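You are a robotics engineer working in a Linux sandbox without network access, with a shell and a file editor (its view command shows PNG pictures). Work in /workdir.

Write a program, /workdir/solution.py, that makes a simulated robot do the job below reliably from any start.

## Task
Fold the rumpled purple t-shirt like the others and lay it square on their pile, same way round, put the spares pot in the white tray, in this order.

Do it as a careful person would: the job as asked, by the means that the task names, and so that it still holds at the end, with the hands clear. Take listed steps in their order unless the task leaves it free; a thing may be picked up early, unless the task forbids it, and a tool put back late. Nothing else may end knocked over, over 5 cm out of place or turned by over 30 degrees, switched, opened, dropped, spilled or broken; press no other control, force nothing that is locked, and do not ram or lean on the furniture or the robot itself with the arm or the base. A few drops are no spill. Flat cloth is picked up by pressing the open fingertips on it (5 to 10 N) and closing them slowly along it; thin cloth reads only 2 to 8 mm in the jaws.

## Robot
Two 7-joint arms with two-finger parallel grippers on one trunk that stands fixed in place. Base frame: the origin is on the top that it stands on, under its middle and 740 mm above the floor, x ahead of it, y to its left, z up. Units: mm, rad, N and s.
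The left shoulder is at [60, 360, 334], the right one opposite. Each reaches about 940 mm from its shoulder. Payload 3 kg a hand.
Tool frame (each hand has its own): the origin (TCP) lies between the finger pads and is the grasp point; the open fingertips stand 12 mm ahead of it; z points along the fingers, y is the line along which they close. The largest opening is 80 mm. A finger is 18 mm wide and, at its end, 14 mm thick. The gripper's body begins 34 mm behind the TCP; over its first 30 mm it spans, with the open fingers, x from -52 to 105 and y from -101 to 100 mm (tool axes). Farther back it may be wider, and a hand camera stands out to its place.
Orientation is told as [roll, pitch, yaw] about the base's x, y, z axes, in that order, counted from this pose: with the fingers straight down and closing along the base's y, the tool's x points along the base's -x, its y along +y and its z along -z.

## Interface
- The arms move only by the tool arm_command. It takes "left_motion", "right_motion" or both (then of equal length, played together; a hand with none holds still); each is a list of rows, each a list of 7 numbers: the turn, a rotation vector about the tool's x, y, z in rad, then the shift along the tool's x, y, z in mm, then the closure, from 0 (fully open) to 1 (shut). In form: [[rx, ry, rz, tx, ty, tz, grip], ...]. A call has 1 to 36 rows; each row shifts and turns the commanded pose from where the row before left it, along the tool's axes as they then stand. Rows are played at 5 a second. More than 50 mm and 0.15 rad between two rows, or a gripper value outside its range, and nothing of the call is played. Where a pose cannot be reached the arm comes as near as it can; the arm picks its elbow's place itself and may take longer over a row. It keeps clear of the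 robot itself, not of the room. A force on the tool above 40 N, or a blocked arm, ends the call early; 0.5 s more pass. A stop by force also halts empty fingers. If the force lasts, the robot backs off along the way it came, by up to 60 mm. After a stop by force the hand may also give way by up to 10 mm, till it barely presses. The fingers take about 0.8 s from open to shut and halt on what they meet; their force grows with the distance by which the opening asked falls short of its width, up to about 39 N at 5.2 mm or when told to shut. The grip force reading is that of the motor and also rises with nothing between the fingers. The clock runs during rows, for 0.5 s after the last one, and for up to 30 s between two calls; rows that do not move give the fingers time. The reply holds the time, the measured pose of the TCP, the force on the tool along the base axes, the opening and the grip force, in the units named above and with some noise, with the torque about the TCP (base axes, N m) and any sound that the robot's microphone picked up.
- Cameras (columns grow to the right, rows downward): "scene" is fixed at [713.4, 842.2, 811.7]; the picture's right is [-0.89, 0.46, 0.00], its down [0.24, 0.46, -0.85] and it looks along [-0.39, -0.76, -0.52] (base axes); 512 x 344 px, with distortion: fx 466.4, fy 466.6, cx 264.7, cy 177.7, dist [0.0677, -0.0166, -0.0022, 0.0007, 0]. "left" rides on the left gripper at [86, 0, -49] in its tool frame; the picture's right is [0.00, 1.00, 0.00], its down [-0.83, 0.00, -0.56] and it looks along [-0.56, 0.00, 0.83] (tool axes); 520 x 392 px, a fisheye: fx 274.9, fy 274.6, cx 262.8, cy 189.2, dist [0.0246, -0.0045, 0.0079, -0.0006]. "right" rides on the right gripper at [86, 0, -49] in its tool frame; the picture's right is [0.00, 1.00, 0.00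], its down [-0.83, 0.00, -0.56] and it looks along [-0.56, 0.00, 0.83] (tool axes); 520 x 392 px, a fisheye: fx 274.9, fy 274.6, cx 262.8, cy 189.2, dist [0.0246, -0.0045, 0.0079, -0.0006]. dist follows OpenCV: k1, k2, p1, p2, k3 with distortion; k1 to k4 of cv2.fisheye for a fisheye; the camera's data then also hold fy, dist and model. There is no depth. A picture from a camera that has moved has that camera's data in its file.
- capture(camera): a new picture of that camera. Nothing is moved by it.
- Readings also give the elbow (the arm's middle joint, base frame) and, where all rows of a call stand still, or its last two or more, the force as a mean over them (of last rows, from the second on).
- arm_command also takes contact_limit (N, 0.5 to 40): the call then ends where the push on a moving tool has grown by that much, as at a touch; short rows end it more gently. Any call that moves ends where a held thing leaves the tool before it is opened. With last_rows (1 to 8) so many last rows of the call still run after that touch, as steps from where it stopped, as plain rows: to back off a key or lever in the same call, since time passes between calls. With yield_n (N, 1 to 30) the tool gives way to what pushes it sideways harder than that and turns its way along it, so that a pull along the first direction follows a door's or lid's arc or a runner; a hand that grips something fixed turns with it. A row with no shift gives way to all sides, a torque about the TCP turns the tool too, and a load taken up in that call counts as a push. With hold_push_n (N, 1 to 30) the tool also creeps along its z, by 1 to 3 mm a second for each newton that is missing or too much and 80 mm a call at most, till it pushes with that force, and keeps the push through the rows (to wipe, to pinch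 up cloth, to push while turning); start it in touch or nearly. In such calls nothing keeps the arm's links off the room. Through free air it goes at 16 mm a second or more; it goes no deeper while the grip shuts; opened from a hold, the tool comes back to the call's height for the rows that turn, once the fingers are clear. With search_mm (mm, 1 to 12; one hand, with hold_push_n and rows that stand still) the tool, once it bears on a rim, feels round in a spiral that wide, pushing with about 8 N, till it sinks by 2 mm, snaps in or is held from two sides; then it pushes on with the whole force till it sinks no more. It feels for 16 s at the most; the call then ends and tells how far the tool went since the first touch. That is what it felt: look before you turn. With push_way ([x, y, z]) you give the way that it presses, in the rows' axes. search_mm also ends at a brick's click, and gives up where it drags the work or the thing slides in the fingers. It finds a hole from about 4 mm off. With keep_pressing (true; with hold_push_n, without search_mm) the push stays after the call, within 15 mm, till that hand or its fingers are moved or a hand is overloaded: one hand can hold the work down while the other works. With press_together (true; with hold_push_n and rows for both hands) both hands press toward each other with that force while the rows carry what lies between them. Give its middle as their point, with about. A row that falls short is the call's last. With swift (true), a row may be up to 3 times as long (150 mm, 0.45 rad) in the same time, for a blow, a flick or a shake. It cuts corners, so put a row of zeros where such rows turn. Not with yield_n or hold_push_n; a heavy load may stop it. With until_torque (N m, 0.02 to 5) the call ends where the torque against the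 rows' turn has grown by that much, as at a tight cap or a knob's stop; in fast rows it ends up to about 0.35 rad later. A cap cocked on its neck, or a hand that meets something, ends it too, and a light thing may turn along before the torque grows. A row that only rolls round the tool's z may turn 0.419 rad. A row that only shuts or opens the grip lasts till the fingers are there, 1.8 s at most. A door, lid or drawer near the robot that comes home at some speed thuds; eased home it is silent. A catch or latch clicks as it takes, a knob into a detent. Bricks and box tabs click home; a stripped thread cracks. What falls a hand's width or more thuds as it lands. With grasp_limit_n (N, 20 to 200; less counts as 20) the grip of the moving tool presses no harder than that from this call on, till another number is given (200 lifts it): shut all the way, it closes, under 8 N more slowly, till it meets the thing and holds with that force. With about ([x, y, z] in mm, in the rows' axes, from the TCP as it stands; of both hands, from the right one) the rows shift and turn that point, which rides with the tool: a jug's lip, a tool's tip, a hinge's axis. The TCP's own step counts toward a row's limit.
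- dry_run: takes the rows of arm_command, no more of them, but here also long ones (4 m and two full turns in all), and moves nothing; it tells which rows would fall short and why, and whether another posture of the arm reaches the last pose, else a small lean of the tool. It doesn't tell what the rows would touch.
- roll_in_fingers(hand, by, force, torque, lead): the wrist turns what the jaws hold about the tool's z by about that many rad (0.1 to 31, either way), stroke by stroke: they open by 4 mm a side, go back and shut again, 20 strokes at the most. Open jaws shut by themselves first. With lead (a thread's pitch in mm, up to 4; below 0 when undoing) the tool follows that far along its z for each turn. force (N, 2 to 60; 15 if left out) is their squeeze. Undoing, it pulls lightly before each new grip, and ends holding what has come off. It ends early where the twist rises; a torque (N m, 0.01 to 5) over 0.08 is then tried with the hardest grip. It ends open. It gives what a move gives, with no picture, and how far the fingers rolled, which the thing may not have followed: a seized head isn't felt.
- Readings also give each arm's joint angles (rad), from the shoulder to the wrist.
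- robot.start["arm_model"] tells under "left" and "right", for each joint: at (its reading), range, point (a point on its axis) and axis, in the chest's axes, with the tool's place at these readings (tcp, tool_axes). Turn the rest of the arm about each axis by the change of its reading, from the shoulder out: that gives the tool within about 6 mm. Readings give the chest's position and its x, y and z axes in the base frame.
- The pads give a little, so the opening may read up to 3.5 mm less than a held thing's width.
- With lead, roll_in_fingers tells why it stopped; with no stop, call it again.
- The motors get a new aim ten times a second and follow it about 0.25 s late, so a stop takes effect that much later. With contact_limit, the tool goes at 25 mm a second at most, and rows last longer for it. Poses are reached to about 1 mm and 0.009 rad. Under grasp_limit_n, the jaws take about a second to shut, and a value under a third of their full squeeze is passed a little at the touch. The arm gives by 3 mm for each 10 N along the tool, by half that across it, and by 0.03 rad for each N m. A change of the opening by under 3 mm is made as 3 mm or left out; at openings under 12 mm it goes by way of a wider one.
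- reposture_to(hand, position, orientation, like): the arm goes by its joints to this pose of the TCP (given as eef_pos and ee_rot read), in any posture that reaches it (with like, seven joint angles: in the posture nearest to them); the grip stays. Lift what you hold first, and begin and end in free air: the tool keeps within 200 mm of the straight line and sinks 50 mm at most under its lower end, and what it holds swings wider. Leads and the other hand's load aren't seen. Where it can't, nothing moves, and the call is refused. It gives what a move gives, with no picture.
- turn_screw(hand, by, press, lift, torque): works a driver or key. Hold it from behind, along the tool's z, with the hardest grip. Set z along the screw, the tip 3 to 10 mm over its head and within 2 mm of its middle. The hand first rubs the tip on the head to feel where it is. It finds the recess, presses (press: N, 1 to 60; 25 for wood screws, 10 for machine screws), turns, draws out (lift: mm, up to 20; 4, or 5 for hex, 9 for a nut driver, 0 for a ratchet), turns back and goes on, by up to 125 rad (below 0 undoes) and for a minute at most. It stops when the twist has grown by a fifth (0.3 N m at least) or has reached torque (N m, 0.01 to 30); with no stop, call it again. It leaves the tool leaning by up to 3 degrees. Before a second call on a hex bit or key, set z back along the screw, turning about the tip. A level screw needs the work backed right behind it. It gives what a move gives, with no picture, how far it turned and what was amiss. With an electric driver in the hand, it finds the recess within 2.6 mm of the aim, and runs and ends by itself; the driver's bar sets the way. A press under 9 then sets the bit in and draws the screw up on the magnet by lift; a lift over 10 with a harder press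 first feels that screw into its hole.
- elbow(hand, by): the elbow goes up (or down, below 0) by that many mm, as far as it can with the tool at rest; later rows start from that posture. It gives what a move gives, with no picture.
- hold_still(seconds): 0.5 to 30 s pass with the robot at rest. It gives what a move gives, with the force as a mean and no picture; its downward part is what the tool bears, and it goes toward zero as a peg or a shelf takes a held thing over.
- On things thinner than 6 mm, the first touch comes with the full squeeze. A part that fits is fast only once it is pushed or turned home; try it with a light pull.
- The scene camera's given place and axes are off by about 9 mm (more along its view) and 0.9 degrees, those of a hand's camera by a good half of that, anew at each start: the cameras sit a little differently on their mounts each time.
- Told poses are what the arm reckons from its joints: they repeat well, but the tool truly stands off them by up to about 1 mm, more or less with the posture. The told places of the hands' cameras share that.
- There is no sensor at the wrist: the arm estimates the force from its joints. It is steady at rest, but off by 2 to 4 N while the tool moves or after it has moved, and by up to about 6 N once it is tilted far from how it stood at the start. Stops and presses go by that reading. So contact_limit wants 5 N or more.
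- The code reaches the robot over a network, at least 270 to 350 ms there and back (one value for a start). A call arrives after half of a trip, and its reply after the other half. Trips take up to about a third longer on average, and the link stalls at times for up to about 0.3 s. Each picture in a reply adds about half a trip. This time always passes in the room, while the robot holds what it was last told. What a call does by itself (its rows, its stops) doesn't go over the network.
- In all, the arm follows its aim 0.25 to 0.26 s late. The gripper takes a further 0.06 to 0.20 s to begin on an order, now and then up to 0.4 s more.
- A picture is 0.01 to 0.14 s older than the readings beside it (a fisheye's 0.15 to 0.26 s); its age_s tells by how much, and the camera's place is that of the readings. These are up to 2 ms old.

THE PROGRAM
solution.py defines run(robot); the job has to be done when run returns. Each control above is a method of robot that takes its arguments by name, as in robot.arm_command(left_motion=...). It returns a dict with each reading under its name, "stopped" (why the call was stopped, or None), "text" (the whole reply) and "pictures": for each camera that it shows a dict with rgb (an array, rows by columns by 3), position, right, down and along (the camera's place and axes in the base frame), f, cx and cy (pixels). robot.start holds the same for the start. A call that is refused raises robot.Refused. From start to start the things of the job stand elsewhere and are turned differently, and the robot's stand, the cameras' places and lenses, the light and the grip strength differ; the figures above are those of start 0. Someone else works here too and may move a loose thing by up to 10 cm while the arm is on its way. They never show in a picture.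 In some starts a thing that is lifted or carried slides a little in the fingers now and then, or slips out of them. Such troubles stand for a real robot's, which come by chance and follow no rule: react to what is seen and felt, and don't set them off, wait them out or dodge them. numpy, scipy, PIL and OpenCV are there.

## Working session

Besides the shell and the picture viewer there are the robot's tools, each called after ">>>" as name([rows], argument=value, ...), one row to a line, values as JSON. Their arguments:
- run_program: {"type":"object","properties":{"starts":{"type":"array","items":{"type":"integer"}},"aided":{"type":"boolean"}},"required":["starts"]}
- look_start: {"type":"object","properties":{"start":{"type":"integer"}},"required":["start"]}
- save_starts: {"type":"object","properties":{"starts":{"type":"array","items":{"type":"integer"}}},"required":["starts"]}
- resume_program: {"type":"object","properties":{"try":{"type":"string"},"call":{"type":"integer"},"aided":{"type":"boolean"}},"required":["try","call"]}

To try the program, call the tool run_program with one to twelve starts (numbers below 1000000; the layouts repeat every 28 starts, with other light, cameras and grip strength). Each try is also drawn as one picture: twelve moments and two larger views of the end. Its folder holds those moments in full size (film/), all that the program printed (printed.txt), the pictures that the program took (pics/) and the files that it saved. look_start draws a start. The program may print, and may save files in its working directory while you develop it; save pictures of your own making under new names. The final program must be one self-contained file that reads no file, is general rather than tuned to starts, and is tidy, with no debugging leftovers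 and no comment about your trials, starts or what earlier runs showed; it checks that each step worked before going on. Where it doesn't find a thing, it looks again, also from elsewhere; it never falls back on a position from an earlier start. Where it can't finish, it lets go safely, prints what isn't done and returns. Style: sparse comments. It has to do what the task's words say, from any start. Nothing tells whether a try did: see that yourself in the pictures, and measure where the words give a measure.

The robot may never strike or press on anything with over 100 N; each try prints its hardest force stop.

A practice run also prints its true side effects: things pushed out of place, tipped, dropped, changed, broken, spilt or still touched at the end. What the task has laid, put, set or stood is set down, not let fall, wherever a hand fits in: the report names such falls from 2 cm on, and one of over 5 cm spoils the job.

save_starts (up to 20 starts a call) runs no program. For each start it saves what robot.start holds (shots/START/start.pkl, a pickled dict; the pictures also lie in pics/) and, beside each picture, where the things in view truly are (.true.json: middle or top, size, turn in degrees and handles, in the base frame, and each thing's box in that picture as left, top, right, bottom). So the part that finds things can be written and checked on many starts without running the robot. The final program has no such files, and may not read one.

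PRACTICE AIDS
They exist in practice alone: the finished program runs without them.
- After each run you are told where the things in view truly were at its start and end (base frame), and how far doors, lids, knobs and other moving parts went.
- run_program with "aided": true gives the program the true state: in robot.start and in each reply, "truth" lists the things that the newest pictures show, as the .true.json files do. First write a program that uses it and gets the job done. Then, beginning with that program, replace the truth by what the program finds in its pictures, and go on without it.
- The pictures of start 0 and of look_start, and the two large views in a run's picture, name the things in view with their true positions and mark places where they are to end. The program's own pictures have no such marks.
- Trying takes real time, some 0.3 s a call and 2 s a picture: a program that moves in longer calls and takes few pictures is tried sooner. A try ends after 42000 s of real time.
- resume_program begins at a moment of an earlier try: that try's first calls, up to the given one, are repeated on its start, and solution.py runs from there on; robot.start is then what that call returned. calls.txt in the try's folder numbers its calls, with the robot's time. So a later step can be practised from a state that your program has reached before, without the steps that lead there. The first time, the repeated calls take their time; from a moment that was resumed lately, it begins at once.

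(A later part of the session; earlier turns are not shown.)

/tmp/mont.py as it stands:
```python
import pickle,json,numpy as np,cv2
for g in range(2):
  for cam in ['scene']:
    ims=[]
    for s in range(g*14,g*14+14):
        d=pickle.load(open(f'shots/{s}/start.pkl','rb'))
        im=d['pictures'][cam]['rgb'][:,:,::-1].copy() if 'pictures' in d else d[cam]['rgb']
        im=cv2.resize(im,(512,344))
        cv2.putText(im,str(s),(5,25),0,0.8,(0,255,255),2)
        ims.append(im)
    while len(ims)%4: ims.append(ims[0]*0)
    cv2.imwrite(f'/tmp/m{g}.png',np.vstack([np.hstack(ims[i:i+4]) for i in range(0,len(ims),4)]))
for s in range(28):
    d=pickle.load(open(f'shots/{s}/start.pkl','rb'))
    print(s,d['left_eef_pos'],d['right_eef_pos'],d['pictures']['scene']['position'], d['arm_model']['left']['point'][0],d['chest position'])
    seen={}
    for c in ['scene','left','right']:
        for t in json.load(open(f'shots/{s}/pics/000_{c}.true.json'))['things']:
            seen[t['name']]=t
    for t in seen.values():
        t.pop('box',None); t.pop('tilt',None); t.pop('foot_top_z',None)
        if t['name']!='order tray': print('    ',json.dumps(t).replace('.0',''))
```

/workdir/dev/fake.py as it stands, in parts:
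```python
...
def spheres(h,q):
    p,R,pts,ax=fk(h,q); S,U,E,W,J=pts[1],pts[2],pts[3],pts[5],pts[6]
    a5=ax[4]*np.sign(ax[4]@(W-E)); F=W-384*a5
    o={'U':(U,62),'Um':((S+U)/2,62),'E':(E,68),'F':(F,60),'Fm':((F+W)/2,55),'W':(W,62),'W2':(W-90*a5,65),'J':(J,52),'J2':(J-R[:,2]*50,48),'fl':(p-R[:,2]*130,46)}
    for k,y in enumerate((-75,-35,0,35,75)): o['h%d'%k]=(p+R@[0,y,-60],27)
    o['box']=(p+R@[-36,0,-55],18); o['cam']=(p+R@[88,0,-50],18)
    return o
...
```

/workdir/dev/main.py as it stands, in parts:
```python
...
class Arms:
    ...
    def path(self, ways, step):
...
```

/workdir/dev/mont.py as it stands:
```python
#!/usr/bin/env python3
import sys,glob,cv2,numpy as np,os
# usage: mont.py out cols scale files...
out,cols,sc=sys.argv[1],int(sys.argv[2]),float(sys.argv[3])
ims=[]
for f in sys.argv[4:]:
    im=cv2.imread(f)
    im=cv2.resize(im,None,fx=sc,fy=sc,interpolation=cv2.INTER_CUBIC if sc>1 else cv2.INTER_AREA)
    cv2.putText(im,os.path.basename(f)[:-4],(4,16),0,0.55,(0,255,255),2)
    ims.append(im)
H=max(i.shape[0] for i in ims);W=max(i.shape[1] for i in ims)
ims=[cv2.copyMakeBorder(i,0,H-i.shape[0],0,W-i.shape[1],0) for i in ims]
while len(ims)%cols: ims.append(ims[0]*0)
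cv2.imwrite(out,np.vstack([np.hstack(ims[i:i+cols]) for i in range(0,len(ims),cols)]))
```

```bash
cd /workdir; for s in 3 16 21 25; do echo == $s; awk '/STEP fold_in_half/{p=1} /STEP lay_on_pile/{p=0} p' runs/028_start$s/log.txt | grep -E "^  [lr] " | cut -c1-170; done; echo == 14;  awk '/STEP fold_far_side/{p=1} p' runs/028_start14/log.txt | grep -E "^  [lr] " | cut -c1-170; echo == 4;  awk '/STEP take_sleeve/{p=1} p' runs/028_start4/log.txt | grep -E "^  [lr] |TEXT" | cut -c1-370
```

```text
== 3
  l settle t=143.7 [400.0, 147.5, 341.5] q [0.4, -0.1, 0.0, 2.1, 0.2, 1.7, 0.4] dev 0.01 None
  r settle t=147.8 [225.7, -31.7, 120.2] q [1.0, -0.1, 0.1, 2.8, -0.4, 0.4, 1.7] dev 0.12 None
  l settle t=152.5 [467.3, -82.6, 169.7] q [0.1, 0.7, 0.8, 1.7, -0.2, 1.3, -2.4] dev 0.01 None
  l n=4 t=154.1 [341.8, -45.9, 69.4] off [0.03, 0.79, -0.6] w 44.1 F [1.2, -0.4, 1.4] q [0.1, 0.7, 0.8, 2.2, -0.3, 0.9, -2.3]
  r n=4 t=154.1 [225.2, -31.8, 70.0] off [-0.39, -0.13, 0.0] w 45.2 F [-0.5, -0.7, 1.2] q [1.0, 0.1, 0.1, 2.8, -0.8, 0.2, 1.9]
  l n=9 t=158.5 [342.9, -47.1, 18.3] off [1.13, -0.41, 3.8] w 4.6 F [-0.5, 2.6, 12.9] q [0.1, 0.8, 0.7, 2.1, -0.3, 0.8, -2.2]
  r n=9 t=158.5 [226.0, -30.6, 17.7] off [0.41, 1.07, 3.2] w 4.6 F [0.9, 0.2, 7.9] q [1.4, 0.4, -0.4, 2.7, -0.8, 0.0, 2.0]
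  l n=11 t=161.6 [395.7, 269.9, 45.4] off [-0.15, 0.66, -0.6] w 4.2 F [-0.2, -0.2, 1.2] q [-0.6, 0.4, 0.7, 2.6, -0.4, 0.8, -2.8]
  r n=11 t=161.6 [280.9, 293.5, 46.8] off [-0.39, -0.22, 0.8] w 4.2 F [-0.7, -0.2, -0.4] q [1.3, 0.8, -0.0, 1.6, -0.2, 0.7, 1.6]
  l n=3 t=169.0 [397.6, 279.4, 95.5] off [-0.96, -5.64, -24.5] w 55.9 F [-0.6, -0.9, -0.6] q [0.1, 0.1, 0.1, 2.6, 0.0, 0.9, -3.1]
  r n=3 t=169.0 [283.5, 306.0, 98.4] off [-0.58, -3.99, -21.6] w 56.2 F [-0.7, -1.5, 0.3] q [1.3, 0.8, -0.0, 1.6, -0.2, 0.8, 1.6]
  l n=3 t=170.6 [527.2, 279.2, 124.5] off [-0.4, -0.2, -1.0] w 55.9 F [-0.8, -0.8, 1.0] q [0.1, 0.3, 0.1, 2.2, -0.0, 1.1, -3.1]
  l n=9 t=173.3 [567.4, 280.7, 139.0] off [-0.2, 0.13, -1.0] w 55.9 F [-0.6, -0.3, 1.0] q [0.1, 0.4, 0.1, 2.0, -0.0, 1.2, -3.1]
  r n=9 t=173.3 [323.5, -60.2, 138.5] off [0.0, -0.77, -1.5] w 56.2 F [0.1, -2.4, 0.1] q [1.0, -0.1, -0.2, 2.8, -0.4, 0.4, 1.4]
== 16
  l settle t=148.8 [401.9, 147.7, 341.8] q [0.4, -0.1, 0.0, 2.1, 0.2, 1.7, 0.4] dev 0.05 None
  r settle t=153.0 [230.7, -30.5, 119.9] q [1.1, -0.1, 0.0, 2.8, -0.4, 0.4, 1.7] dev 0.02 None
  l settle t=157.7 [478.8, -82.4, 169.5] q [0.1, 0.8, 0.8, 1.6, -0.3, 1.3, -2.3] dev 0.0 None
  l n=4 t=159.3 [353.4, -42.2, 70.2] off [-0.17, 0.03, 0.2] w 43.4 F [0.9, 0.1, -0.8] q [0.0, 0.7, 0.8, 2.1, -0.3, 0.9, -2.3]
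  r n=4 t=159.3 [230.7, -30.5, 70.2] off [0.17, 0.54, 0.2] w 45.3 F [-1.0, -0.4, 2.7] q [1.1, 0.1, -0.0, 2.8, -0.7, 0.2, 1.9]
  l n=9 t=167.5 [354.4, -43.0, 19.2] off [0.83, -0.77, 4.7] w 3.7 F [0.3, 1.5, 12.6] q [0.1, 0.8, 0.7, 2.1, -0.4, 0.8, -2.2]
  r n=9 t=167.5 [231.2, -29.1, 17.4] off [0.67, 1.94, 2.9] w 7.8 F [-1.0, 0.3, 8.5] q [1.4, 0.4, -0.3, 2.7, -0.8, 0.0, 2.0]
  l n=11 t=170.7 [402.8, 270.3, 45.2] off [-0.26, -0.14, -0.8] w 3.4 F [0.5, -0.4, -0.1] q [-0.6, 0.4, 0.8, 2.5, -0.4, 0.8, -2.8]
  r n=11 t=170.7 [282.6, 298.2, 46.2] off [0.02, 0.41, 0.2] w 7.1 F [1.7, -0.9, 0.7] q [1.3, 0.8, 0.0, 1.6, -0.3, 0.7, 1.6]
  l n=3 t=173.8 [404.1, 279.1, 92.2] off [-1.43, -6.97, -27.8] w 55.8 F [0.5, 0.5, -1.1] q [0.1, 0.1, 0.1, 2.6, 0.0, 0.8, -3.1]
  r n=3 t=173.8 [284.0, 309.9, 95.8] off [-1.18, -4.33, -24.2] w 55.5 F [0.8, -0.2, -0.1] q [1.3, 0.8, 0.0, 1.6, -0.2, 0.8, 1.6]
  l n=3 t=175.2 [533.5, 279.6, 121.4] off [-0.6, 0.5, -0.8] w 55.8 F [0.2, -0.8, -0.8] q [0.1, 0.4, 0.1, 2.1, -0.0, 1.1, -3.1]
  l n=9 t=177.8 [573.2, 281.4, 139.2] off [-0.9, 0.42, -0.8] w 55.8 F [1.5, 0.1, -0.7] q [0.1, 0.4, 0.1, 2.0, -0.0, 1.2, -3.1]
  r n=9 t=177.8 [323.7, -61.2, 137.2] off [-0.3, -2.18, -2.8] w 55.5 F [-0.1, -0.2, 0.5] q [1.0, -0.1, -0.1, 2.8, -0.4, 0.4, 1.4]
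== 21
  l settle t=134.0 [406.1, 163.8, 341.0] q [0.4, -0.1, 0.0, 2.1, 0.2, 1.7, 0.4] dev 0.02 None
  r settle t=138.0 [227.3, -27.0, 119.8] q [0.9, -0.1, 0.2, 2.8, -0.4, 0.4, 1.7] dev 0.22 None
  l settle t=142.7 [478.9, -76.5, 169.8] q [0.1, 0.7, 0.8, 1.6, -0.3, 1.3, -2.4] dev 0.01 None
  l n=4 t=144.9 [355.6, -31.7, 69.9] off [0.03, -0.54, -0.1] w 43.7 F [-1.2, 0.5, 1.6] q [0.0, 0.7, 0.8, 2.2, -0.3, 0.9, -2.3]
  r n=4 t=144.9 [227.1, -26.3, 70.3] off [-0.31, 0.28, 0.3] w 44.8 F [-2.2, -1.1, -0.2] q [0.9, 0.1, 0.2, 2.8, -0.8, 0.2, 2.0]
  l n=9 t=158.0 [356.7, -31.6, 19.0] off [1.13, -0.44, 4.5] w 8.1 F [-1.8, 2.5, 12.6] q [0.1, 0.8, 0.7, 2.1, -0.4, 0.8, -2.3]
  r n=9 t=158.0 [227.9, -25.3, 17.2] off [0.49, 1.28, 2.7] w 3.3 F [-0.8, -0.5, 9.2] q [1.4, 0.4, -0.3, 2.7, -0.7, 0.0, 2.0]
  l n=11 t=161.3 [416.2, 286.3, 45.2] off [-0.93, -0.12, -0.8] w 7.0 F [-2.7, -0.6, 2.2] q [-0.3, 0.4, 0.5, 2.5, -0.2, 0.8, -3.0]
  r n=11 t=161.3 [295.7, 330.3, 46.6] off [-0.84, 0.24, 0.6] w 3.3 F [-1.4, -1.3, 0.6] q [1.3, 0.9, -0.0, 1.4, -0.2, 0.8, 1.6]
  l n=3 t=164.2 [419.5, 302.2, 118.8] off [-0.71, -0.1, -1.2] w 55.9 F [-1.7, 1.7, -0.3] q [0.1, 0.1, 0.1, 2.5, -0.0, 0.9, -3.2]
  r n=3 t=164.2 [299.7, 347.5, 120.3] off [-0.3, -0.39, 0.3] w 56.2 F [-2.0, -0.4, -0.4] q [1.3, 0.9, 0.0, 1.3, -0.2, 1.0, 1.6]
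  l n=3 t=165.2 [419.3, 302.1, 120.0] off [-130.91, -0.2, -30.0] w 55.9 F [-0.9, 2.3, 0.8] q [0.1, 0.1, 0.1, 2.5, -0.0, 0.9, -3.2]
== 25
  l settle t=133.8 [403.1, 148.8, 342.0] q [0.4, -0.1, 0.0, 2.1, 0.2, 1.7, 0.4] dev 0.04 None
  r settle t=138.0 [223.5, -42.7, 120.2] q [1.0, -0.1, 0.1, 2.9, -0.4, 0.3, 1.7] dev 0.1 None
  l settle t=142.8 [489.1, -85.1, 170.0] q [0.1, 0.8, 0.8, 1.6, -0.3, 1.3, -2.4] dev 0.01 None
  l n=4 t=144.9 [363.3, -48.1, 69.8] off [-0.36, 0.07, -0.2] w 43.4 F [-0.6, -0.2, -0.2] q [0.0, 0.7, 0.8, 2.1, -0.3, 0.9, -2.3]
  r n=4 t=144.9 [223.4, -42.6, 70.3] off [-0.26, -0.18, 0.3] w 43.9 F [-1.3, -0.2, 0.6] q [1.0, 0.1, 0.0, 2.8, -0.8, 0.2, 2.0]
  l n=9 t=153.8 [365.1, -48.7, 18.9] off [1.44, -0.53, 4.4] w 6.7 F [-1.7, 2.1, 11.4] q [0.1, 0.8, 0.7, 2.1, -0.4, 0.8, -2.2]
  r n=9 t=153.8 [223.8, -41.5, 17.2] off [0.14, 0.92, 2.7] w 5.3 F [-1.6, 0.3, 7.2] q [1.4, 0.4, -0.4, 2.8, -0.8, -0.0, 2.0]
  l n=11 t=157.6 [416.4, 267.9, 45.8] off [0.3, -0.36, -0.2] w 3.6 F [-0.6, -2.3, -0.8] q [-0.6, 0.4, 0.7, 2.5, -0.4, 0.8, -2.8]
  r n=11 t=157.6 [281.8, 307.8, 46.3] off [0.07, -0.18, 0.3] w 3.1 F [-1.4, -0.6, 1.6] q [1.3, 0.9, -0.0, 1.6, -0.2, 0.7, 1.6]
  l n=3 t=161.1 [419.0, 283.2, 120.0] off [0.27, -0.88, 0.0] w 55.7 F [-0.5, 1.1, -1.7] q [0.3, 0.1, -0.1, 2.5, 0.0, 0.9, -3.1]
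  r n=3 t=161.1 [285.0, 325.8, 120.0] off [0.37, 0.3, 0.0] w 55.9 F [-0.5, 0.0, -0.4] q [1.3, 0.8, -0.0, 1.5, -0.2, 0.9, 1.6]
  l n=3 t=163.3 [547.8, 284.0, 149.7] off [-0.93, -0.08, -0.3] w 55.7 F [-3.0, -0.4, -0.3] q [0.3, 0.3, -0.2, 2.1, 0.1, 1.2, -3.2]
  l n=9 t=166.0 [588.1, 281.0, 139.9] off [-0.63, -0.47, -0.1] w 55.7 F [-1.1, 0.9, -0.3] q [0.3, 0.5, -0.2, 1.9, 0.1, 1.2, -3.2]
  r n=9 t=166.0 [324.3, -59.5, 139.7] off [-0.33, -0.97, -0.3] w 55.9 F [-1.7, 0.0, 0.8] q [1.0, -0.1, -0.2, 2.8, -0.4, 0.4, 1.4]
== 14
  l settle t=110.5 [405.9, -150.2, 341.8] q [0.8, 0.5, 0.0, 1.4, 0.4, 1.7, 0.8] dev 0.02 None
  l n=15 t=115.0 [602.6, -9.1, -0.5] off [0.6, 0.09, -0.5] w 79.6 F [-0.4, 1.4, -0.2] q [0.3, 1.1, 0.1, 1.3, 1.0, 1.4, 0.7]
  r n=15 t=115.0 [420.1, -377.9, 89.9] off [-0.07, 0.72, -0.1] w 48.2 F [0.5, 1.3, 2.4] q [-0.5, 0.0, 0.4, 2.8, -0.1, 0.3, -1.6]
  l n=3 t=116.7 [570.9, -58.9, -109.9] off [-0.1, 0.29, -0.16] w 79.6 F [-1.2, 0.9, 0.2] q [0.2, 1.4, 0.2, 1.3, 1.2, 1.2, 0.5]
  l n=7 t=120.5 [478.6, -96.8, -106.4] off [-0.28, 0.52, 0.09] w 2.6 F [-1.2, 1.5, -0.5] q [0.3, 1.6, 0.3, 0.9, 1.0, 1.6, 0.6]
  r n=10 t=124.8 [420.4, -377.8, 14.7] off [0.23, 0.82, 2.4] w 2.4 F [0.7, 0.1, 8.9] q [-0.2, 0.4, 0.1, 2.8, -0.6, 0.0, -1.2]
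  l n=34 t=132.5 [313.7, -36.3, 81.8] off [-0.21, 0.01, -0.2] w 2.4 F [-0.1, 0.9, -0.2] q [-0.0, 0.5, 0.7, 2.5, 1.7, 0.7, -3.5]
  r n=34 t=132.5 [362.4, -341.2, 25.9] off [-0.9, 0.73, -0.1] w 2.4 F [3.3, 0.5, 1.5] q [0.2, 0.3, -0.3, 2.9, -0.7, -0.2, -1.0]
  l n=3 t=134.3 [329.2, 6.2, 103.2] off [-0.25, -0.1, 0.15] w 39.6 F [-1.4, 0.1, -0.9] q [-0.1, 0.4, 0.7, 2.6, 1.6, 0.8, -3.4]
  r n=4 t=136.5 [341.5, -336.9, 60.8] off [-0.31, 0.34, -25.2] w 48.4 F [0.8, 2.7, 1.2] q [-0.1, 0.1, -0.0, 3.0, -0.8, -0.0, -1.0]
== 4
  l n=13 t=75.4 [413.5, -175.2, 331.1] off [0.6, 0.2, -0.19] w 47.9 F [-1.6, -3.7, 0.6] q [1.0, 0.6, -0.2, 1.3, 0.5, 1.7, 0.8]
  l n=13 t=79.8 [410.3, -160.6, 100.5] off [0.02, -0.3, 0.5] w 47.9 F [0.1, -1.9, -0.9] q [1.0, 0.6, -0.0, 1.9, 0.0, 0.7, -0.6]
  l n=10 t=83.8 [410.1, -161.3, 14.8] off [-0.18, -1.0, 2.5] w 3.1 F [0.1, -1.5, 3.8] q [1.0, 0.7, -0.0, 1.9, 0.1, 0.5, -0.6]
  l n=24 t=89.4 [559.3, -3.1, 228.2] off [0.3, 0.3, 1.2] w 3.1 F [1.2, -5.6, -0.9] q [0.6, 0.6, -0.1, 1.4, 0.3, 1.6, -1.1]
  r n=24 t=89.4 [574.5, -324.2, 122.4] off [0.5, 1.2, 2.4] w 2.4 F [0.8, 2.5, 1.0] q [-0.4, 0.4, 0.5, 2.1, -0.2, 1.0, -1.4]
  l n=13 t=92.9 [237.3, -3.6, 135.3] off [0.3, -0.2, 0.3] w 3.1 F [-0.3, -5.0, -0.1] q [0.9, 0.1, 0.1, 2.5, 0.5, 0.9, -1.0]
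  r n=13 t=92.9 [245.0, -326.6, 32.2] off [0.21, -1.2, -1.8] w 2.4 F [0.7, 1.5, 0.0] q [-0.4, 0.1, 0.5, 3.0, -0.0, 0.5, -1.4]
  l n=9 t=95.6 [380.3, -28.1, 27.6] off [0.3, 0.3, 0.6] w 3.1 F [-2.0, -3.2, 0.7] q [0.9, 0.5, -0.0, 2.2, 0.4, 0.6, -1.1]
  r n=9 t=95.6 [243.9, -325.9, 21.4] off [-0.89, -0.5, -1.6] w 2.4 F [0.7, 0.5, 1.5] q [-0.5, 0.2, 0.5, 3.0, -0.2, 0.5, -1.4]
  l n=4 t=97.1 [381.6, -28.0, 28.0] off [-20.07, 4.22, -59.0] w 31.8 F [0.9, 0.1, 1.5] q [0.9, 0.5, -0.0, 2.2, 0.4, 0.6, -1.0]
  r n=4 t=97.1 [247.2, -327.8, 27.3] off [-19.25, 1.42, -55.7] w 31.8 F [0.8, -0.7, 2.5] q [-0.5, 0.2, 0.5, 3.0, -0.1, 0.5, -1.4]
   TEXT stopped in row 3 (right hand): the force on the tool passed its limit at 55 N (the readings are from after the stop); the commanded pose is now the measured one ['stops so far: 1, the hardest at 55 N', 'stopped in row 3 (right hand): the force on the tool passed its limit at 55 N (the readings are from after the stop); the commanded pose is now the measured on
```

View /workdir/runs/028_start25/film.png

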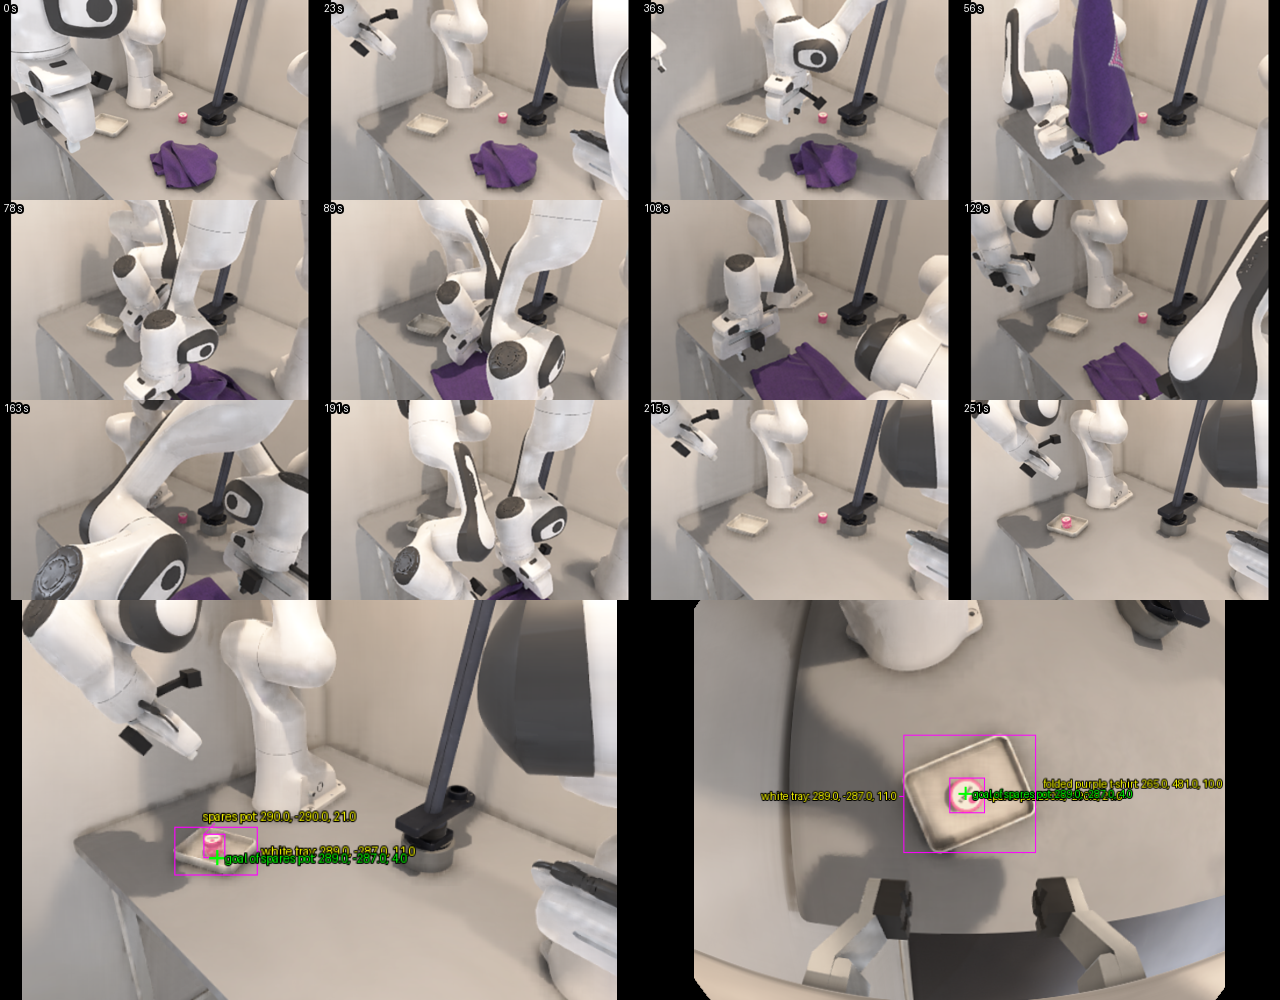

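```bash
cd /workdir; ls runs/028_start25/pics/*_left.png | tail -5; cat dev/vz.py | head -30; awk '/STEP lay_on_pile/{p=1} /RESULT/{p=0} p' runs/028_start25/log.txt | cut -c1-200; F=$(ls runs/028_start25/pics/*_left.png | tail -3); python3 dev/mont.py /tmp/m.png 3 1 $F
```

```text
runs/028_start25/pics/061_left.png
runs/028_start25/pics/073_left.png
runs/028_start25/pics/089_left.png
runs/028_start25/pics/092_left.png
runs/028_start25/pics/106_left.png
import json,cv2,numpy as np,sys,os
exec(open('/workdir/dev/cam.py').read())
def load(f):
    f=f[:-4] if f.endswith('.png') else f
    p=json.load(open(f+'.json')); p['rgb']=cv2.imread(f+'.png')[:,:,::-1].copy(); return p
def ortho(pic,z=5,x0=0,x1=560,y0=-300,y1=600,s=1.0,grid=True):
    X,Y=np.meshgrid(np.arange(x0,x1,1/s),np.arange(y0,y1,1/s),indexing='ij')
    uv=project(pic,np.stack([X,Y,X*0+z],-1)).astype(np.float32)
    im=cv2.remap(pic['rgb'][:,:,::-1].copy(),uv[...,0],uv[...,1],cv2.INTER_CUBIC)
    if grid:
        ov=im.copy()
        for x in range(int(np.ceil(x0/50))*50,x1,50):
            cv2.line(ov,(0,int((x-x0)*s)),(im.shape[1],int((x-x0)*s)),(0,255,0),1)
        for y in range(int(np.ceil(y0/50))*50,y1,50):
            cv2.line(ov,(int((y-y0)*s),0),(int((y-y0)*s),im.shape[0]),(0,255,0),1)
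        im=cv2.addWeighted(im,0.8,ov,0.2,0)
        for x in range(int(np.ceil(x0/100))*100,x1,100): cv2.putText(im,str(x),(0,int((x-x0)*s)+4),0,0.4,(0,0,200),1)
        for y in range(int(np.ceil(y0/100))*100,y1,100): cv2.putText(im,str(y),(int((y-y0)*s)-12,im.shape[0]-4),0,0.4,(0,0,200),1)
    return im
def tile(ims,cols):
    H=max(i.shape[0] for i in ims);W=max(i.shape[1] for i in ims)
    ims=[cv2.copyMakeBorder(i,0,H-i.shape[0],0,W-i.shape[1],0) for i in ims]
    while len(ims)%cols: ims.append(ims[0]*0)
    return np.vstack([np.hstack(ims[i:i+cols]) for i in range(0,len(ims),cols)])
if __name__=='__main__':
    out,cols,z,x0,x1,y0,y1,s=sys.argv[1:9]
    ims=[]
    for f in sys.argv[9:]:
        im=ortho(load(f),float(z),int(x0),int(x1),int(y0),int(y1),float(s))
        cv2.putText(im,os.path.basename(f)[:-4],(30,16),0,0.55,(0,255,255),2); ims.append(im)
STEP lay_on_pile
  r settle t=172.4 [519.7, -28.3, 169.7] q [0.5, 0.5, 0.1, 1.7, 0.3, 1.4, -2.6] dev 0.05 None
  l settle t=177.4 [387.8, 482.0, 311.4] q [-0.2, -0.2, -0.0, 2.3, -0.2, 1.6, -0.2] dev 0.04 None
  l n=1 t=178.8 [387.9, 481.8, 311.4] off [0.15, 0.13, 0.11] w 47.8 F [-1.3, -2.3, -0.8] q [-0.2, -0.2, -0.0, 2.3, -0.2, 1.6, -0.2]
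   look left [([[407.0, 318.0, 12.0], [331.0, 337.0, 11.0], [395.0, 267.0, 4.0], [309.0, 286.0, 9.0]], [347.0, 353.0, 2.0])]
   skew 0.33
   pile [293.65, 481.62] (array([279.3, 483.6]), 218, 181)
  l settle t=181.5 [402.9, 211.2, 341.4] q [0.3, -0.2, 0.0, 2.2, 0.2, 1.7, 0.3] dev 0.01 None
   look left [([[407.0, 318.0, 12.0], [331.0, 337.0, 11.0], [395.0, 267.0, 4.0], [309.0, 286.0, 9.0]], [347.0, 353.0, 2.0])]
packet [344.31, 239.04] fold -102.08 -105.15 length 227.56 sides [(-98, 97), (-96, 95), (-95, 94), (-96, 93), (-97, 92), (-95, 91)]
  l settle t=184.5 [292.0, 160.2, 140.2] q [0.6, -0.2, 0.0, 2.9, 0.2, 0.7, 0.4] dev 0.02 None
  l n=5 t=187.2 [251.3, 160.5, 80.0] off [-0.81, 0.53, 0.0] w 55.7 F [-1.9, -0.1, 0.9] q [0.7, -0.1, 0.1, 3.0, 0.3, 0.5, 0.3]
  r n=5 t=187.2 [405.7, 134.2, 79.7] off [0.54, -0.4, -0.3] w 55.9 F [0.9, 2.1, -0.5] q [0.7, 0.7, 0.2, 1.7, 0.4, 1.1, -2.4]
  l n=9 t=191.3 [253.3, 159.0, 20.0] off [1.19, -0.97, 5.5] w 7.2 F [1.0, 0.0, 34.9] q [0.7, 0.2, 0.1, 2.9, 0.5, 0.2, 0.2]
  r n=9 t=191.3 [408.5, 136.7, 21.8] off [3.34, 2.1, 7.3] w 6.7 F [2.9, 3.0, 14.9] q [0.7, 0.8, 0.2, 1.7, 0.4, 1.0, -2.5]
  l n=14 t=195.8 [385.8, 337.0, 309.0] off [-1.21, 0.32, -0.56] w 6.7 F [-2.1, -1.2, -1.7] q [0.6, -0.5, -0.5, 2.5, -0.1, 1.4, -1.1]
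  r n=14 t=195.8 [427.0, 187.1, 309.6] off [-0.17, 0.28, 0.04] w 5.3 F [2.2, 3.0, -1.5] q [0.7, 0.3, 0.1, 1.8, 0.8, 1.1, -1.3]
  l n=9 t=198.4 [172.7, 558.4, 275.7] off [-0.51, 0.12, 0.31] w 6.5 F [-0.5, -1.9, -5.9] q [0.3, -0.5, -0.9, 2.7, -0.6, 2.0, -1.7]
  r n=9 t=198.4 [177.4, 403.2, 276.0] off [0.11, 0.01, 0.61] w 5.0 F [2.9, 3.2, 0.3] q [1.0, 0.7, 0.4, 1.5, 1.2, 0.9, -0.8]
  l n=10 t=201.3 [366.7, 563.4, 71.0] off [-1.46, -0.01, -0.72] w 6.5 F [-2.1, 1.0, -0.9] q [0.4, 0.5, -0.8, 2.4, 0.1, 1.0, -2.1]
  r n=10 t=201.3 [372.1, 408.4, 72.0] off [-0.14, 0.08, 0.28] w 4.8 F [2.6, 2.4, 0.5] q [1.0, 1.2, 0.2, 1.0, 1.0, 0.8, -1.0]
  l n=9 t=204.5 [439.5, 522.9, 220.7] off [-0.73, 0.18, 0.7] w 35.5 F [-1.5, -1.7, -1.0] q [0.6, 0.2, -1.0, 2.2, -0.1, 1.4, -1.6]
  r n=9 t=204.5 [438.0, 201.8, 219.7] off [-0.66, -0.76, -0.3] w 36.0 F [1.2, 2.8, -0.1] q [0.6, 0.5, 0.2, 1.8, 1.1, 0.9, -1.3]
  r settle t=207.5 [402.8, -269.1, 331.3] q [0.2, -0.2, 0.0, 2.3, 0.1, 1.7, 0.2] dev 0.01 None
  r n=1 t=208.8 [402.9, -268.8, 331.2] off [0.0, -0.27, -0.09] w 48.0 F [1.5, 2.6, -0.2] q [0.2, -0.2, 0.0, 2.3, 0.1, 1.7, 0.2]
  l settle t=211.6 [387.4, 485.0, 321.5] q [-0.3, -0.2, -0.0, 2.3, -0.2, 1.6, -0.2] dev 0.01 None
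  l n=1 t=213.0 [387.5, 485.0, 321.4] off [-0.59, -0.18, 0.11] w 47.5 F [-1.4, -0.6, -3.4] q [-0.3, -0.2, -0.0, 2.3, -0.2, 1.6, -0.2]
   look left [([[213.0, 406.0, 51.0], [209.0, 533.0, 43.0], [220.0, 451.0, 59.0], [222.0, 505.0, 47.0]], [153.0, 507.0, 32.0])]
   skew 0.35
final [275.64, 487.15] [1.0, -0.08] 233.76 210.13 from [279.21, 483.47]
```

View /tmp/m.png

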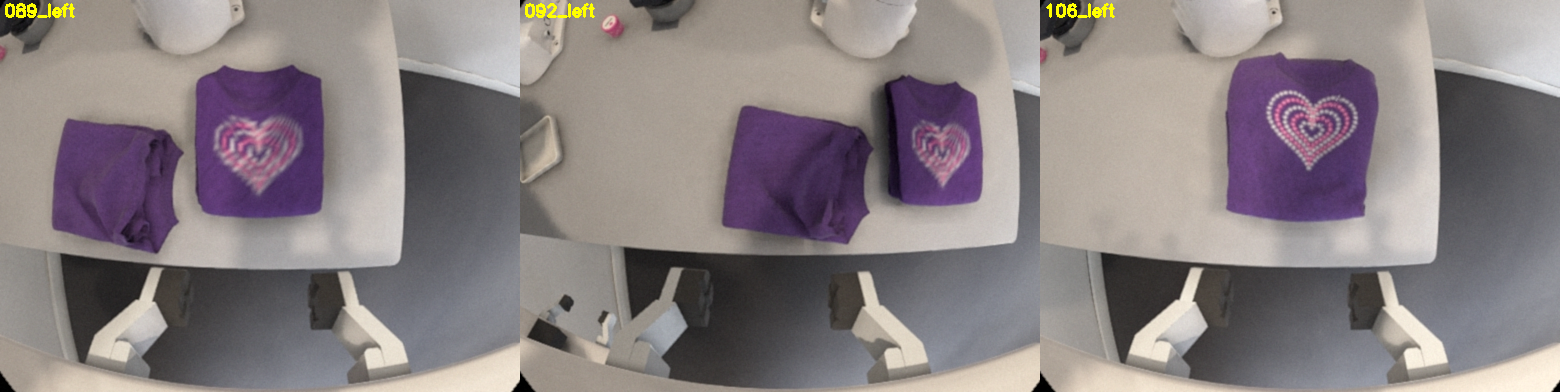

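```bash
cd /workdir; python3 dev/vz.py /tmp/a.png 1 33 120 420 350 620 2.2 runs/028_start25/pics/089_left.png;  python3 dev/vz.py /tmp/b.png 1 55 120 420 350 620 2.2 runs/028_start25/pics/106_left.png; python3 dev/vz.py /tmp/c.png 1 14 200 500 100 400 2.2 runs/028_start25/pics/092_left.png; python3 -c "
import cv2,numpy as np
cv2.imwrite('/tmp/m.png',np.hstack([cv2.imread('/tmp/%s.png'%k) for k in 'cab']))"
```

```text
(no output)
```

View /tmp/m.png

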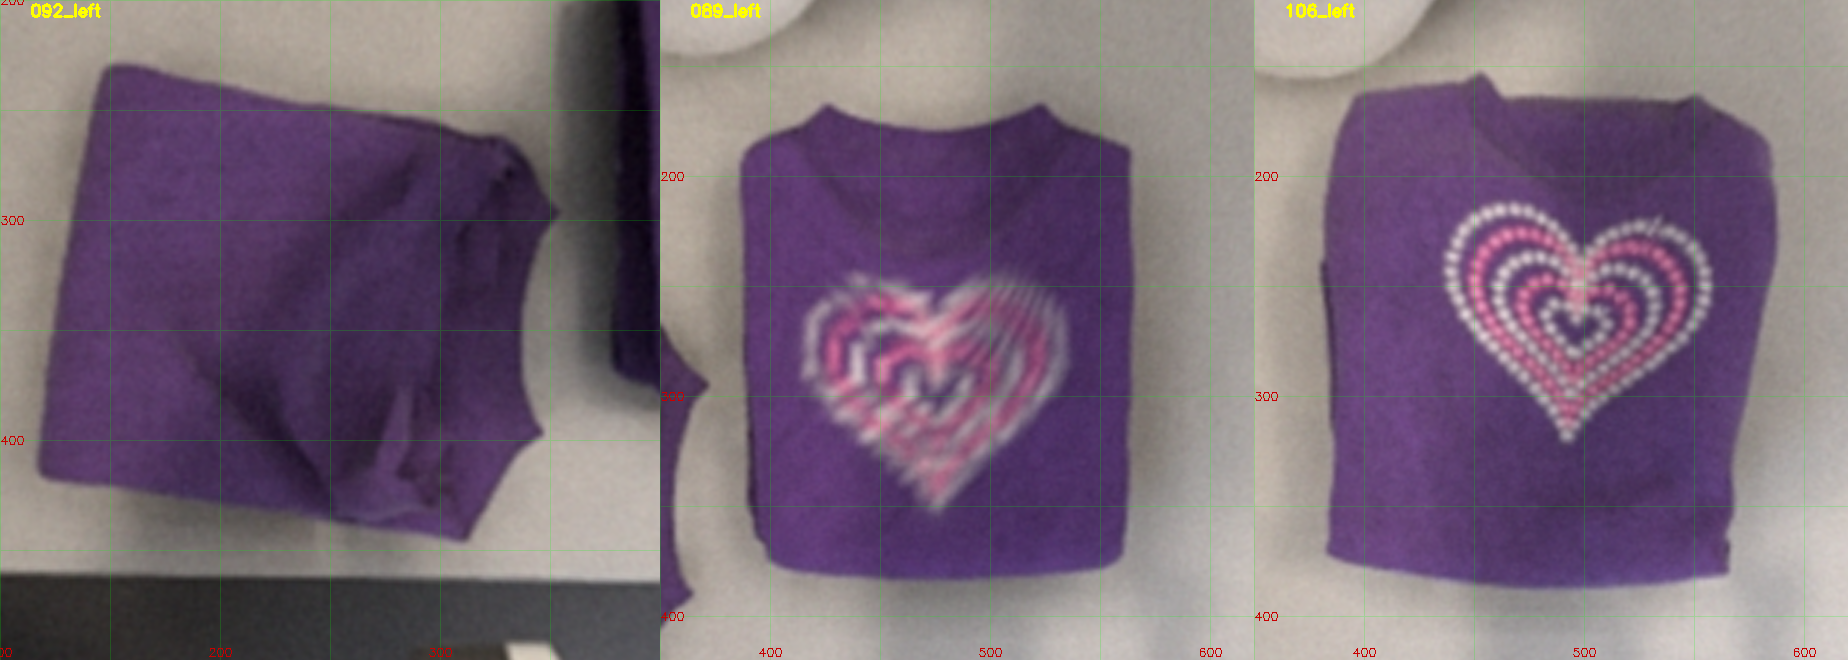

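```bash
cd /workdir/dev; cat kin.py; cat > /tmp/q.py <<'E'
import sys; sys.path.insert(0,'/workdir/dev')
from fake import *
def top(ql,qr):
    a,b=spheres('left',np.array(ql)),spheres('right',np.array(qr))
    L=sorted((np.linalg.norm(c-c2)-r-r2,k,k2) for k,(c,r) in a.items() for k2,(c2,r2) in b.items())
    print([(round(d),k,k2) for d,k,k2 in L[:5]]); print('   L',{k:a[k][0].round().astype(int).tolist() for k in('E','F','W2','W','J')}); print('   R',{k:b[k][0].round().astype(int).tolist() for k in('E','F','W2','W','J')})
top([-0.6, 0.4, 0.7, 2.6, -0.4, 0.8, -2.8],[1.3, 0.8, -0.0, 1.6, -0.2, 0.7, 1.6])
top([-0.7, 0.2, 0.8, 2.6, -0.2, 0.9, -3.0],[1.3, 0.8, -0.0, 1.6, -0.2, 0.8, 1.6])
top([0.1, 0.1, 0.1, 2.6, 0.0, 0.9, -3.1],[1.3, 0.8, -0.0, 1.6, -0.2, 0.8, 1.6])
top([0.1, 0.1, 0.1, 2.5, -0.0, 0.9, -3.2],[1.3, 0.9, 0.0, 1.3, -0.2, 1.0, 1.6])
top([0.3, 0.1, -0.1, 2.5, 0.0, 0.9, -3.1],[1.3, 0.8, -0.0, 1.5, -0.2, 0.9, 1.6])
E
python3 /tmp/q.py; cd ..; tail -8 runs/028_start3/calls.txt | cut -c1-300; tail -3 runs/028_start4/calls.txt | cut -c1-300; ls runs/028_start4/pics | tail -8
```

```text
import pickle,numpy as np
from scipy.spatial.transform import Rotation as Rot
from scipy.optimize import least_squares
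exec(open('/workdir/dev/lib0.py').read())
S=pickle.load(open('/workdir/shots/0/start.pkl','rb'))
M=S['arm_model']; CH=np.array(S['chest position'])
def rot(a,t):
    K=np.array([[0,-a[2],a[1]],[a[2],0,-a[0]],[-a[1],a[0],0]]); return np.eye(3)+np.sin(t)*K+(1-np.cos(t))*K@K
def fk(h,q):
    m=M[h]; R=np.eye(3); t=CH.copy(); pts=[];ax=[]
    for i in range(7):
        a=np.array(m['axis'][i]);a=a/np.linalg.norm(a);p=np.array(m['point'][i])
        pts.append(R@p+t);ax.append(R@a)
        Ri=rot(a,q[i]-m['at'][i]); t=t+R@(p-Ri@p); R=R@Ri
    return R@np.array(m['tcp'])+t, R@np.array(m['tool_axes']).T, np.array(pts),np.array(ax)
def ik(h,p,Q,q0=None,it=80):
    q=np.array(M[h]['at'] if q0 is None else q0,float); rg=np.array(M[h]['range'])
    for _ in range(it):
        a,R,pts,ax=fk(h,q)
        e=np.r_[(p-a)/300,Rot.from_matrix(Q@R.T).as_rotvec()]
        if np.abs(e).max()<1e-3: break
        J=np.vstack([np.cross(ax,a-pts).T/300,ax.T])
        w=np.ones(7)
        for k in range(3):
            Jw=J*w; dq=w*(Jw.T@np.linalg.solve(Jw@Jw.T+1e-3*np.eye(6),e))
            dq*=min(1,0.2/np.abs(dq).max())
            bad=((q+dq<rg[:,0]+.02)|(q+dq>rg[:,1]-.02))&(w>0)
            if not bad.any(): break
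            w[bad]=0
        q=np.clip(q+dq,rg[:,0]+.02,rg[:,1]-.02)
    a,R,pts,ax=fk(h,q)
    return q,np.linalg.norm(a-p),np.linalg.norm(Rot.from_matrix(Q@R.T).as_rotvec())
def walk(h,poses,q=None,verbose=True):
    q=np.array(M[h]['at']) if q is None else q
    for p,Q in poses:
        a,R,_,_=fk(h,q); w=Rot.from_matrix(R.T@Q).as_rotvec(); p=np.array(p,float); worst=0
        for s in np.linspace(0,1,16)[1:]:
            q,e,er=ik(h,a+(p-a)*s,R@Rot.from_rotvec(w*s).as_matrix(),q,20); worst=max(worst,e,er*100)
        pts=fk(h,q)[2]
        if verbose: print(h,p.round(),Q[:,2].round(1),'err %.0f worst %.0f'%(e,worst),q.round(2),'upper',pts[2].round(),'wrist',pts[5].round())
    return q
[(44, 'box', 'box'), (57, 'W', 'J2'), (60, 'J', 'box'), (63, 'W', 'fl'), (64, 'box', 'J')]
   L {'E': [240, 419, 601], 'F': [320, 418, 619], 'W2': [382, 343, 342], 'W': [401, 320, 257], 'J': [417, 290, 122]}
   R {'E': [136, -86, 495], 'F': [152, -27, 551], 'W2': [205, 164, 334], 'W': [222, 222, 268], 'J': [247, 311, 164]}
[(68, 'box', 'J'), (71, 'box', 'box'), (80, 'box', 'fl'), (83, 'h3', 'box'), (86, 'box', 'J2')]
   L {'E': [189, 392, 632], 'F': [265, 389, 664], 'W2': [376, 341, 396], 'W': [410, 326, 314], 'J': [436, 310, 179]}
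   R {'E': [136, -86, 495], 'F': [152, -27, 551], 'W2': [205, 164, 334], 'W': [222, 222, 268], 'J': [247, 300, 156]}
[(69, 'box', 'J'), (75, 'box', 'box'), (79, 'box', 'fl'), (81, 'W', 'W'), (83, 'box', 'J2')]
   L {'E': [172, 341, 640], 'F': [245, 326, 676], 'W2': [368, 299, 410], 'W': [405, 290, 329], 'J': [436, 283, 194]}
   R {'E': [136, -86, 495], 'F': [152, -27, 551], 'W2': [205, 164, 334], 'W': [222, 222, 268], 'J': [247, 300, 156]}
[(72, 'W2', 'W'), (78, 'W2', 'W2'), (81, 'W', 'W'), (103, 'box', 'box'), (104, 'Fm', 'W2')]
   L {'E': [172, 341, 640], 'F': [241, 327, 683], 'W2': [389, 294, 431], 'W': [435, 285, 354], 'J': [479, 274, 223]}
   R {'E': [140, -72, 466], 'F': [153, -25, 533], 'W2': [217, 204, 360], 'W': [236, 274, 307], 'J': [266, 351, 195]}
[(86, 'W2', 'W'), (94, 'W', 'W'), (94, 'W2', 'W2'), (107, 'box', 'box'), (109, 'box', 'J')]
   L {'E': [171, 335, 640], 'F': [240, 320, 683], 'W2': [389, 292, 431], 'W': [435, 284, 354], 'J': [479, 276, 223]}
   R {'E': [136, -86, 495], 'F': [151, -33, 557], 'W2': [209, 178, 361], 'W': [227, 243, 301], 'J': [255, 320, 189]}
56 147.8 s reposture_to
57 152.5 s reposture_to
58 154.1 s arm_command
59 158.5 s arm_command
60 161.6 s arm_command
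61 169.0 s arm_command
62 170.6 s arm_command
63 173.3 s arm_command
37 92.9 s arm_command
38 95.6 s arm_command
39 97.1 s arm_command
026_left.json
026_left.png
033_right.json
033_right.png
035_right.json
035_right.png
044_left.json
044_left.png
```

```bash
cd /workdir; ls runs/028_start21/film | tail -4; ls runs/028_start4/film | tail -4; python3 dev/mont.py /tmp/m.png 2 1.5 $(ls runs/028_start21/film/*.png | tail -2) $(ls runs/028_start4/film/*.png | tail -2); tail -4 runs/028_start4/log.txt | cut -c1-600;  grep TEXT runs/028_start3/log.txt runs/028_start21/log.txt | cut -c1-700
```

```text
08_103s.png
09_121s.png
10_138s.png
11_165s.png
08_75s.png
09_84s.png
10_96s.png
11_97s.png
  File "solution.py", line 502, in go
    raise Blocked(f"a move ended early ({ended})")
<run_path>.Blocked: a move ended early (stopped in row 3 (right hand): the force on the tool passed its limit at 55 N (the readings are from after the stop); the commanded pose is now the measured one)

runs/028_start3/log.txt:   TEXT stopped in row 3 (left hand): the arm was blocked (arm near the other arm); the commanded pose is now the measured one ['stops so far: 1', 'stopped in row 3 (left hand): the arm was blocked (arm near the other arm); the commanded pose is now the measured one']
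runs/028_start21/log.txt:   TEXT stopped in row 1 (left hand): the arm was blocked (arm near the other arm); the commanded pose is now the measured one ['stops so far: 1', 'stopped in row 1 (left hand): the arm was blocked (arm near the other arm); the commanded pose is now the measured one']
```

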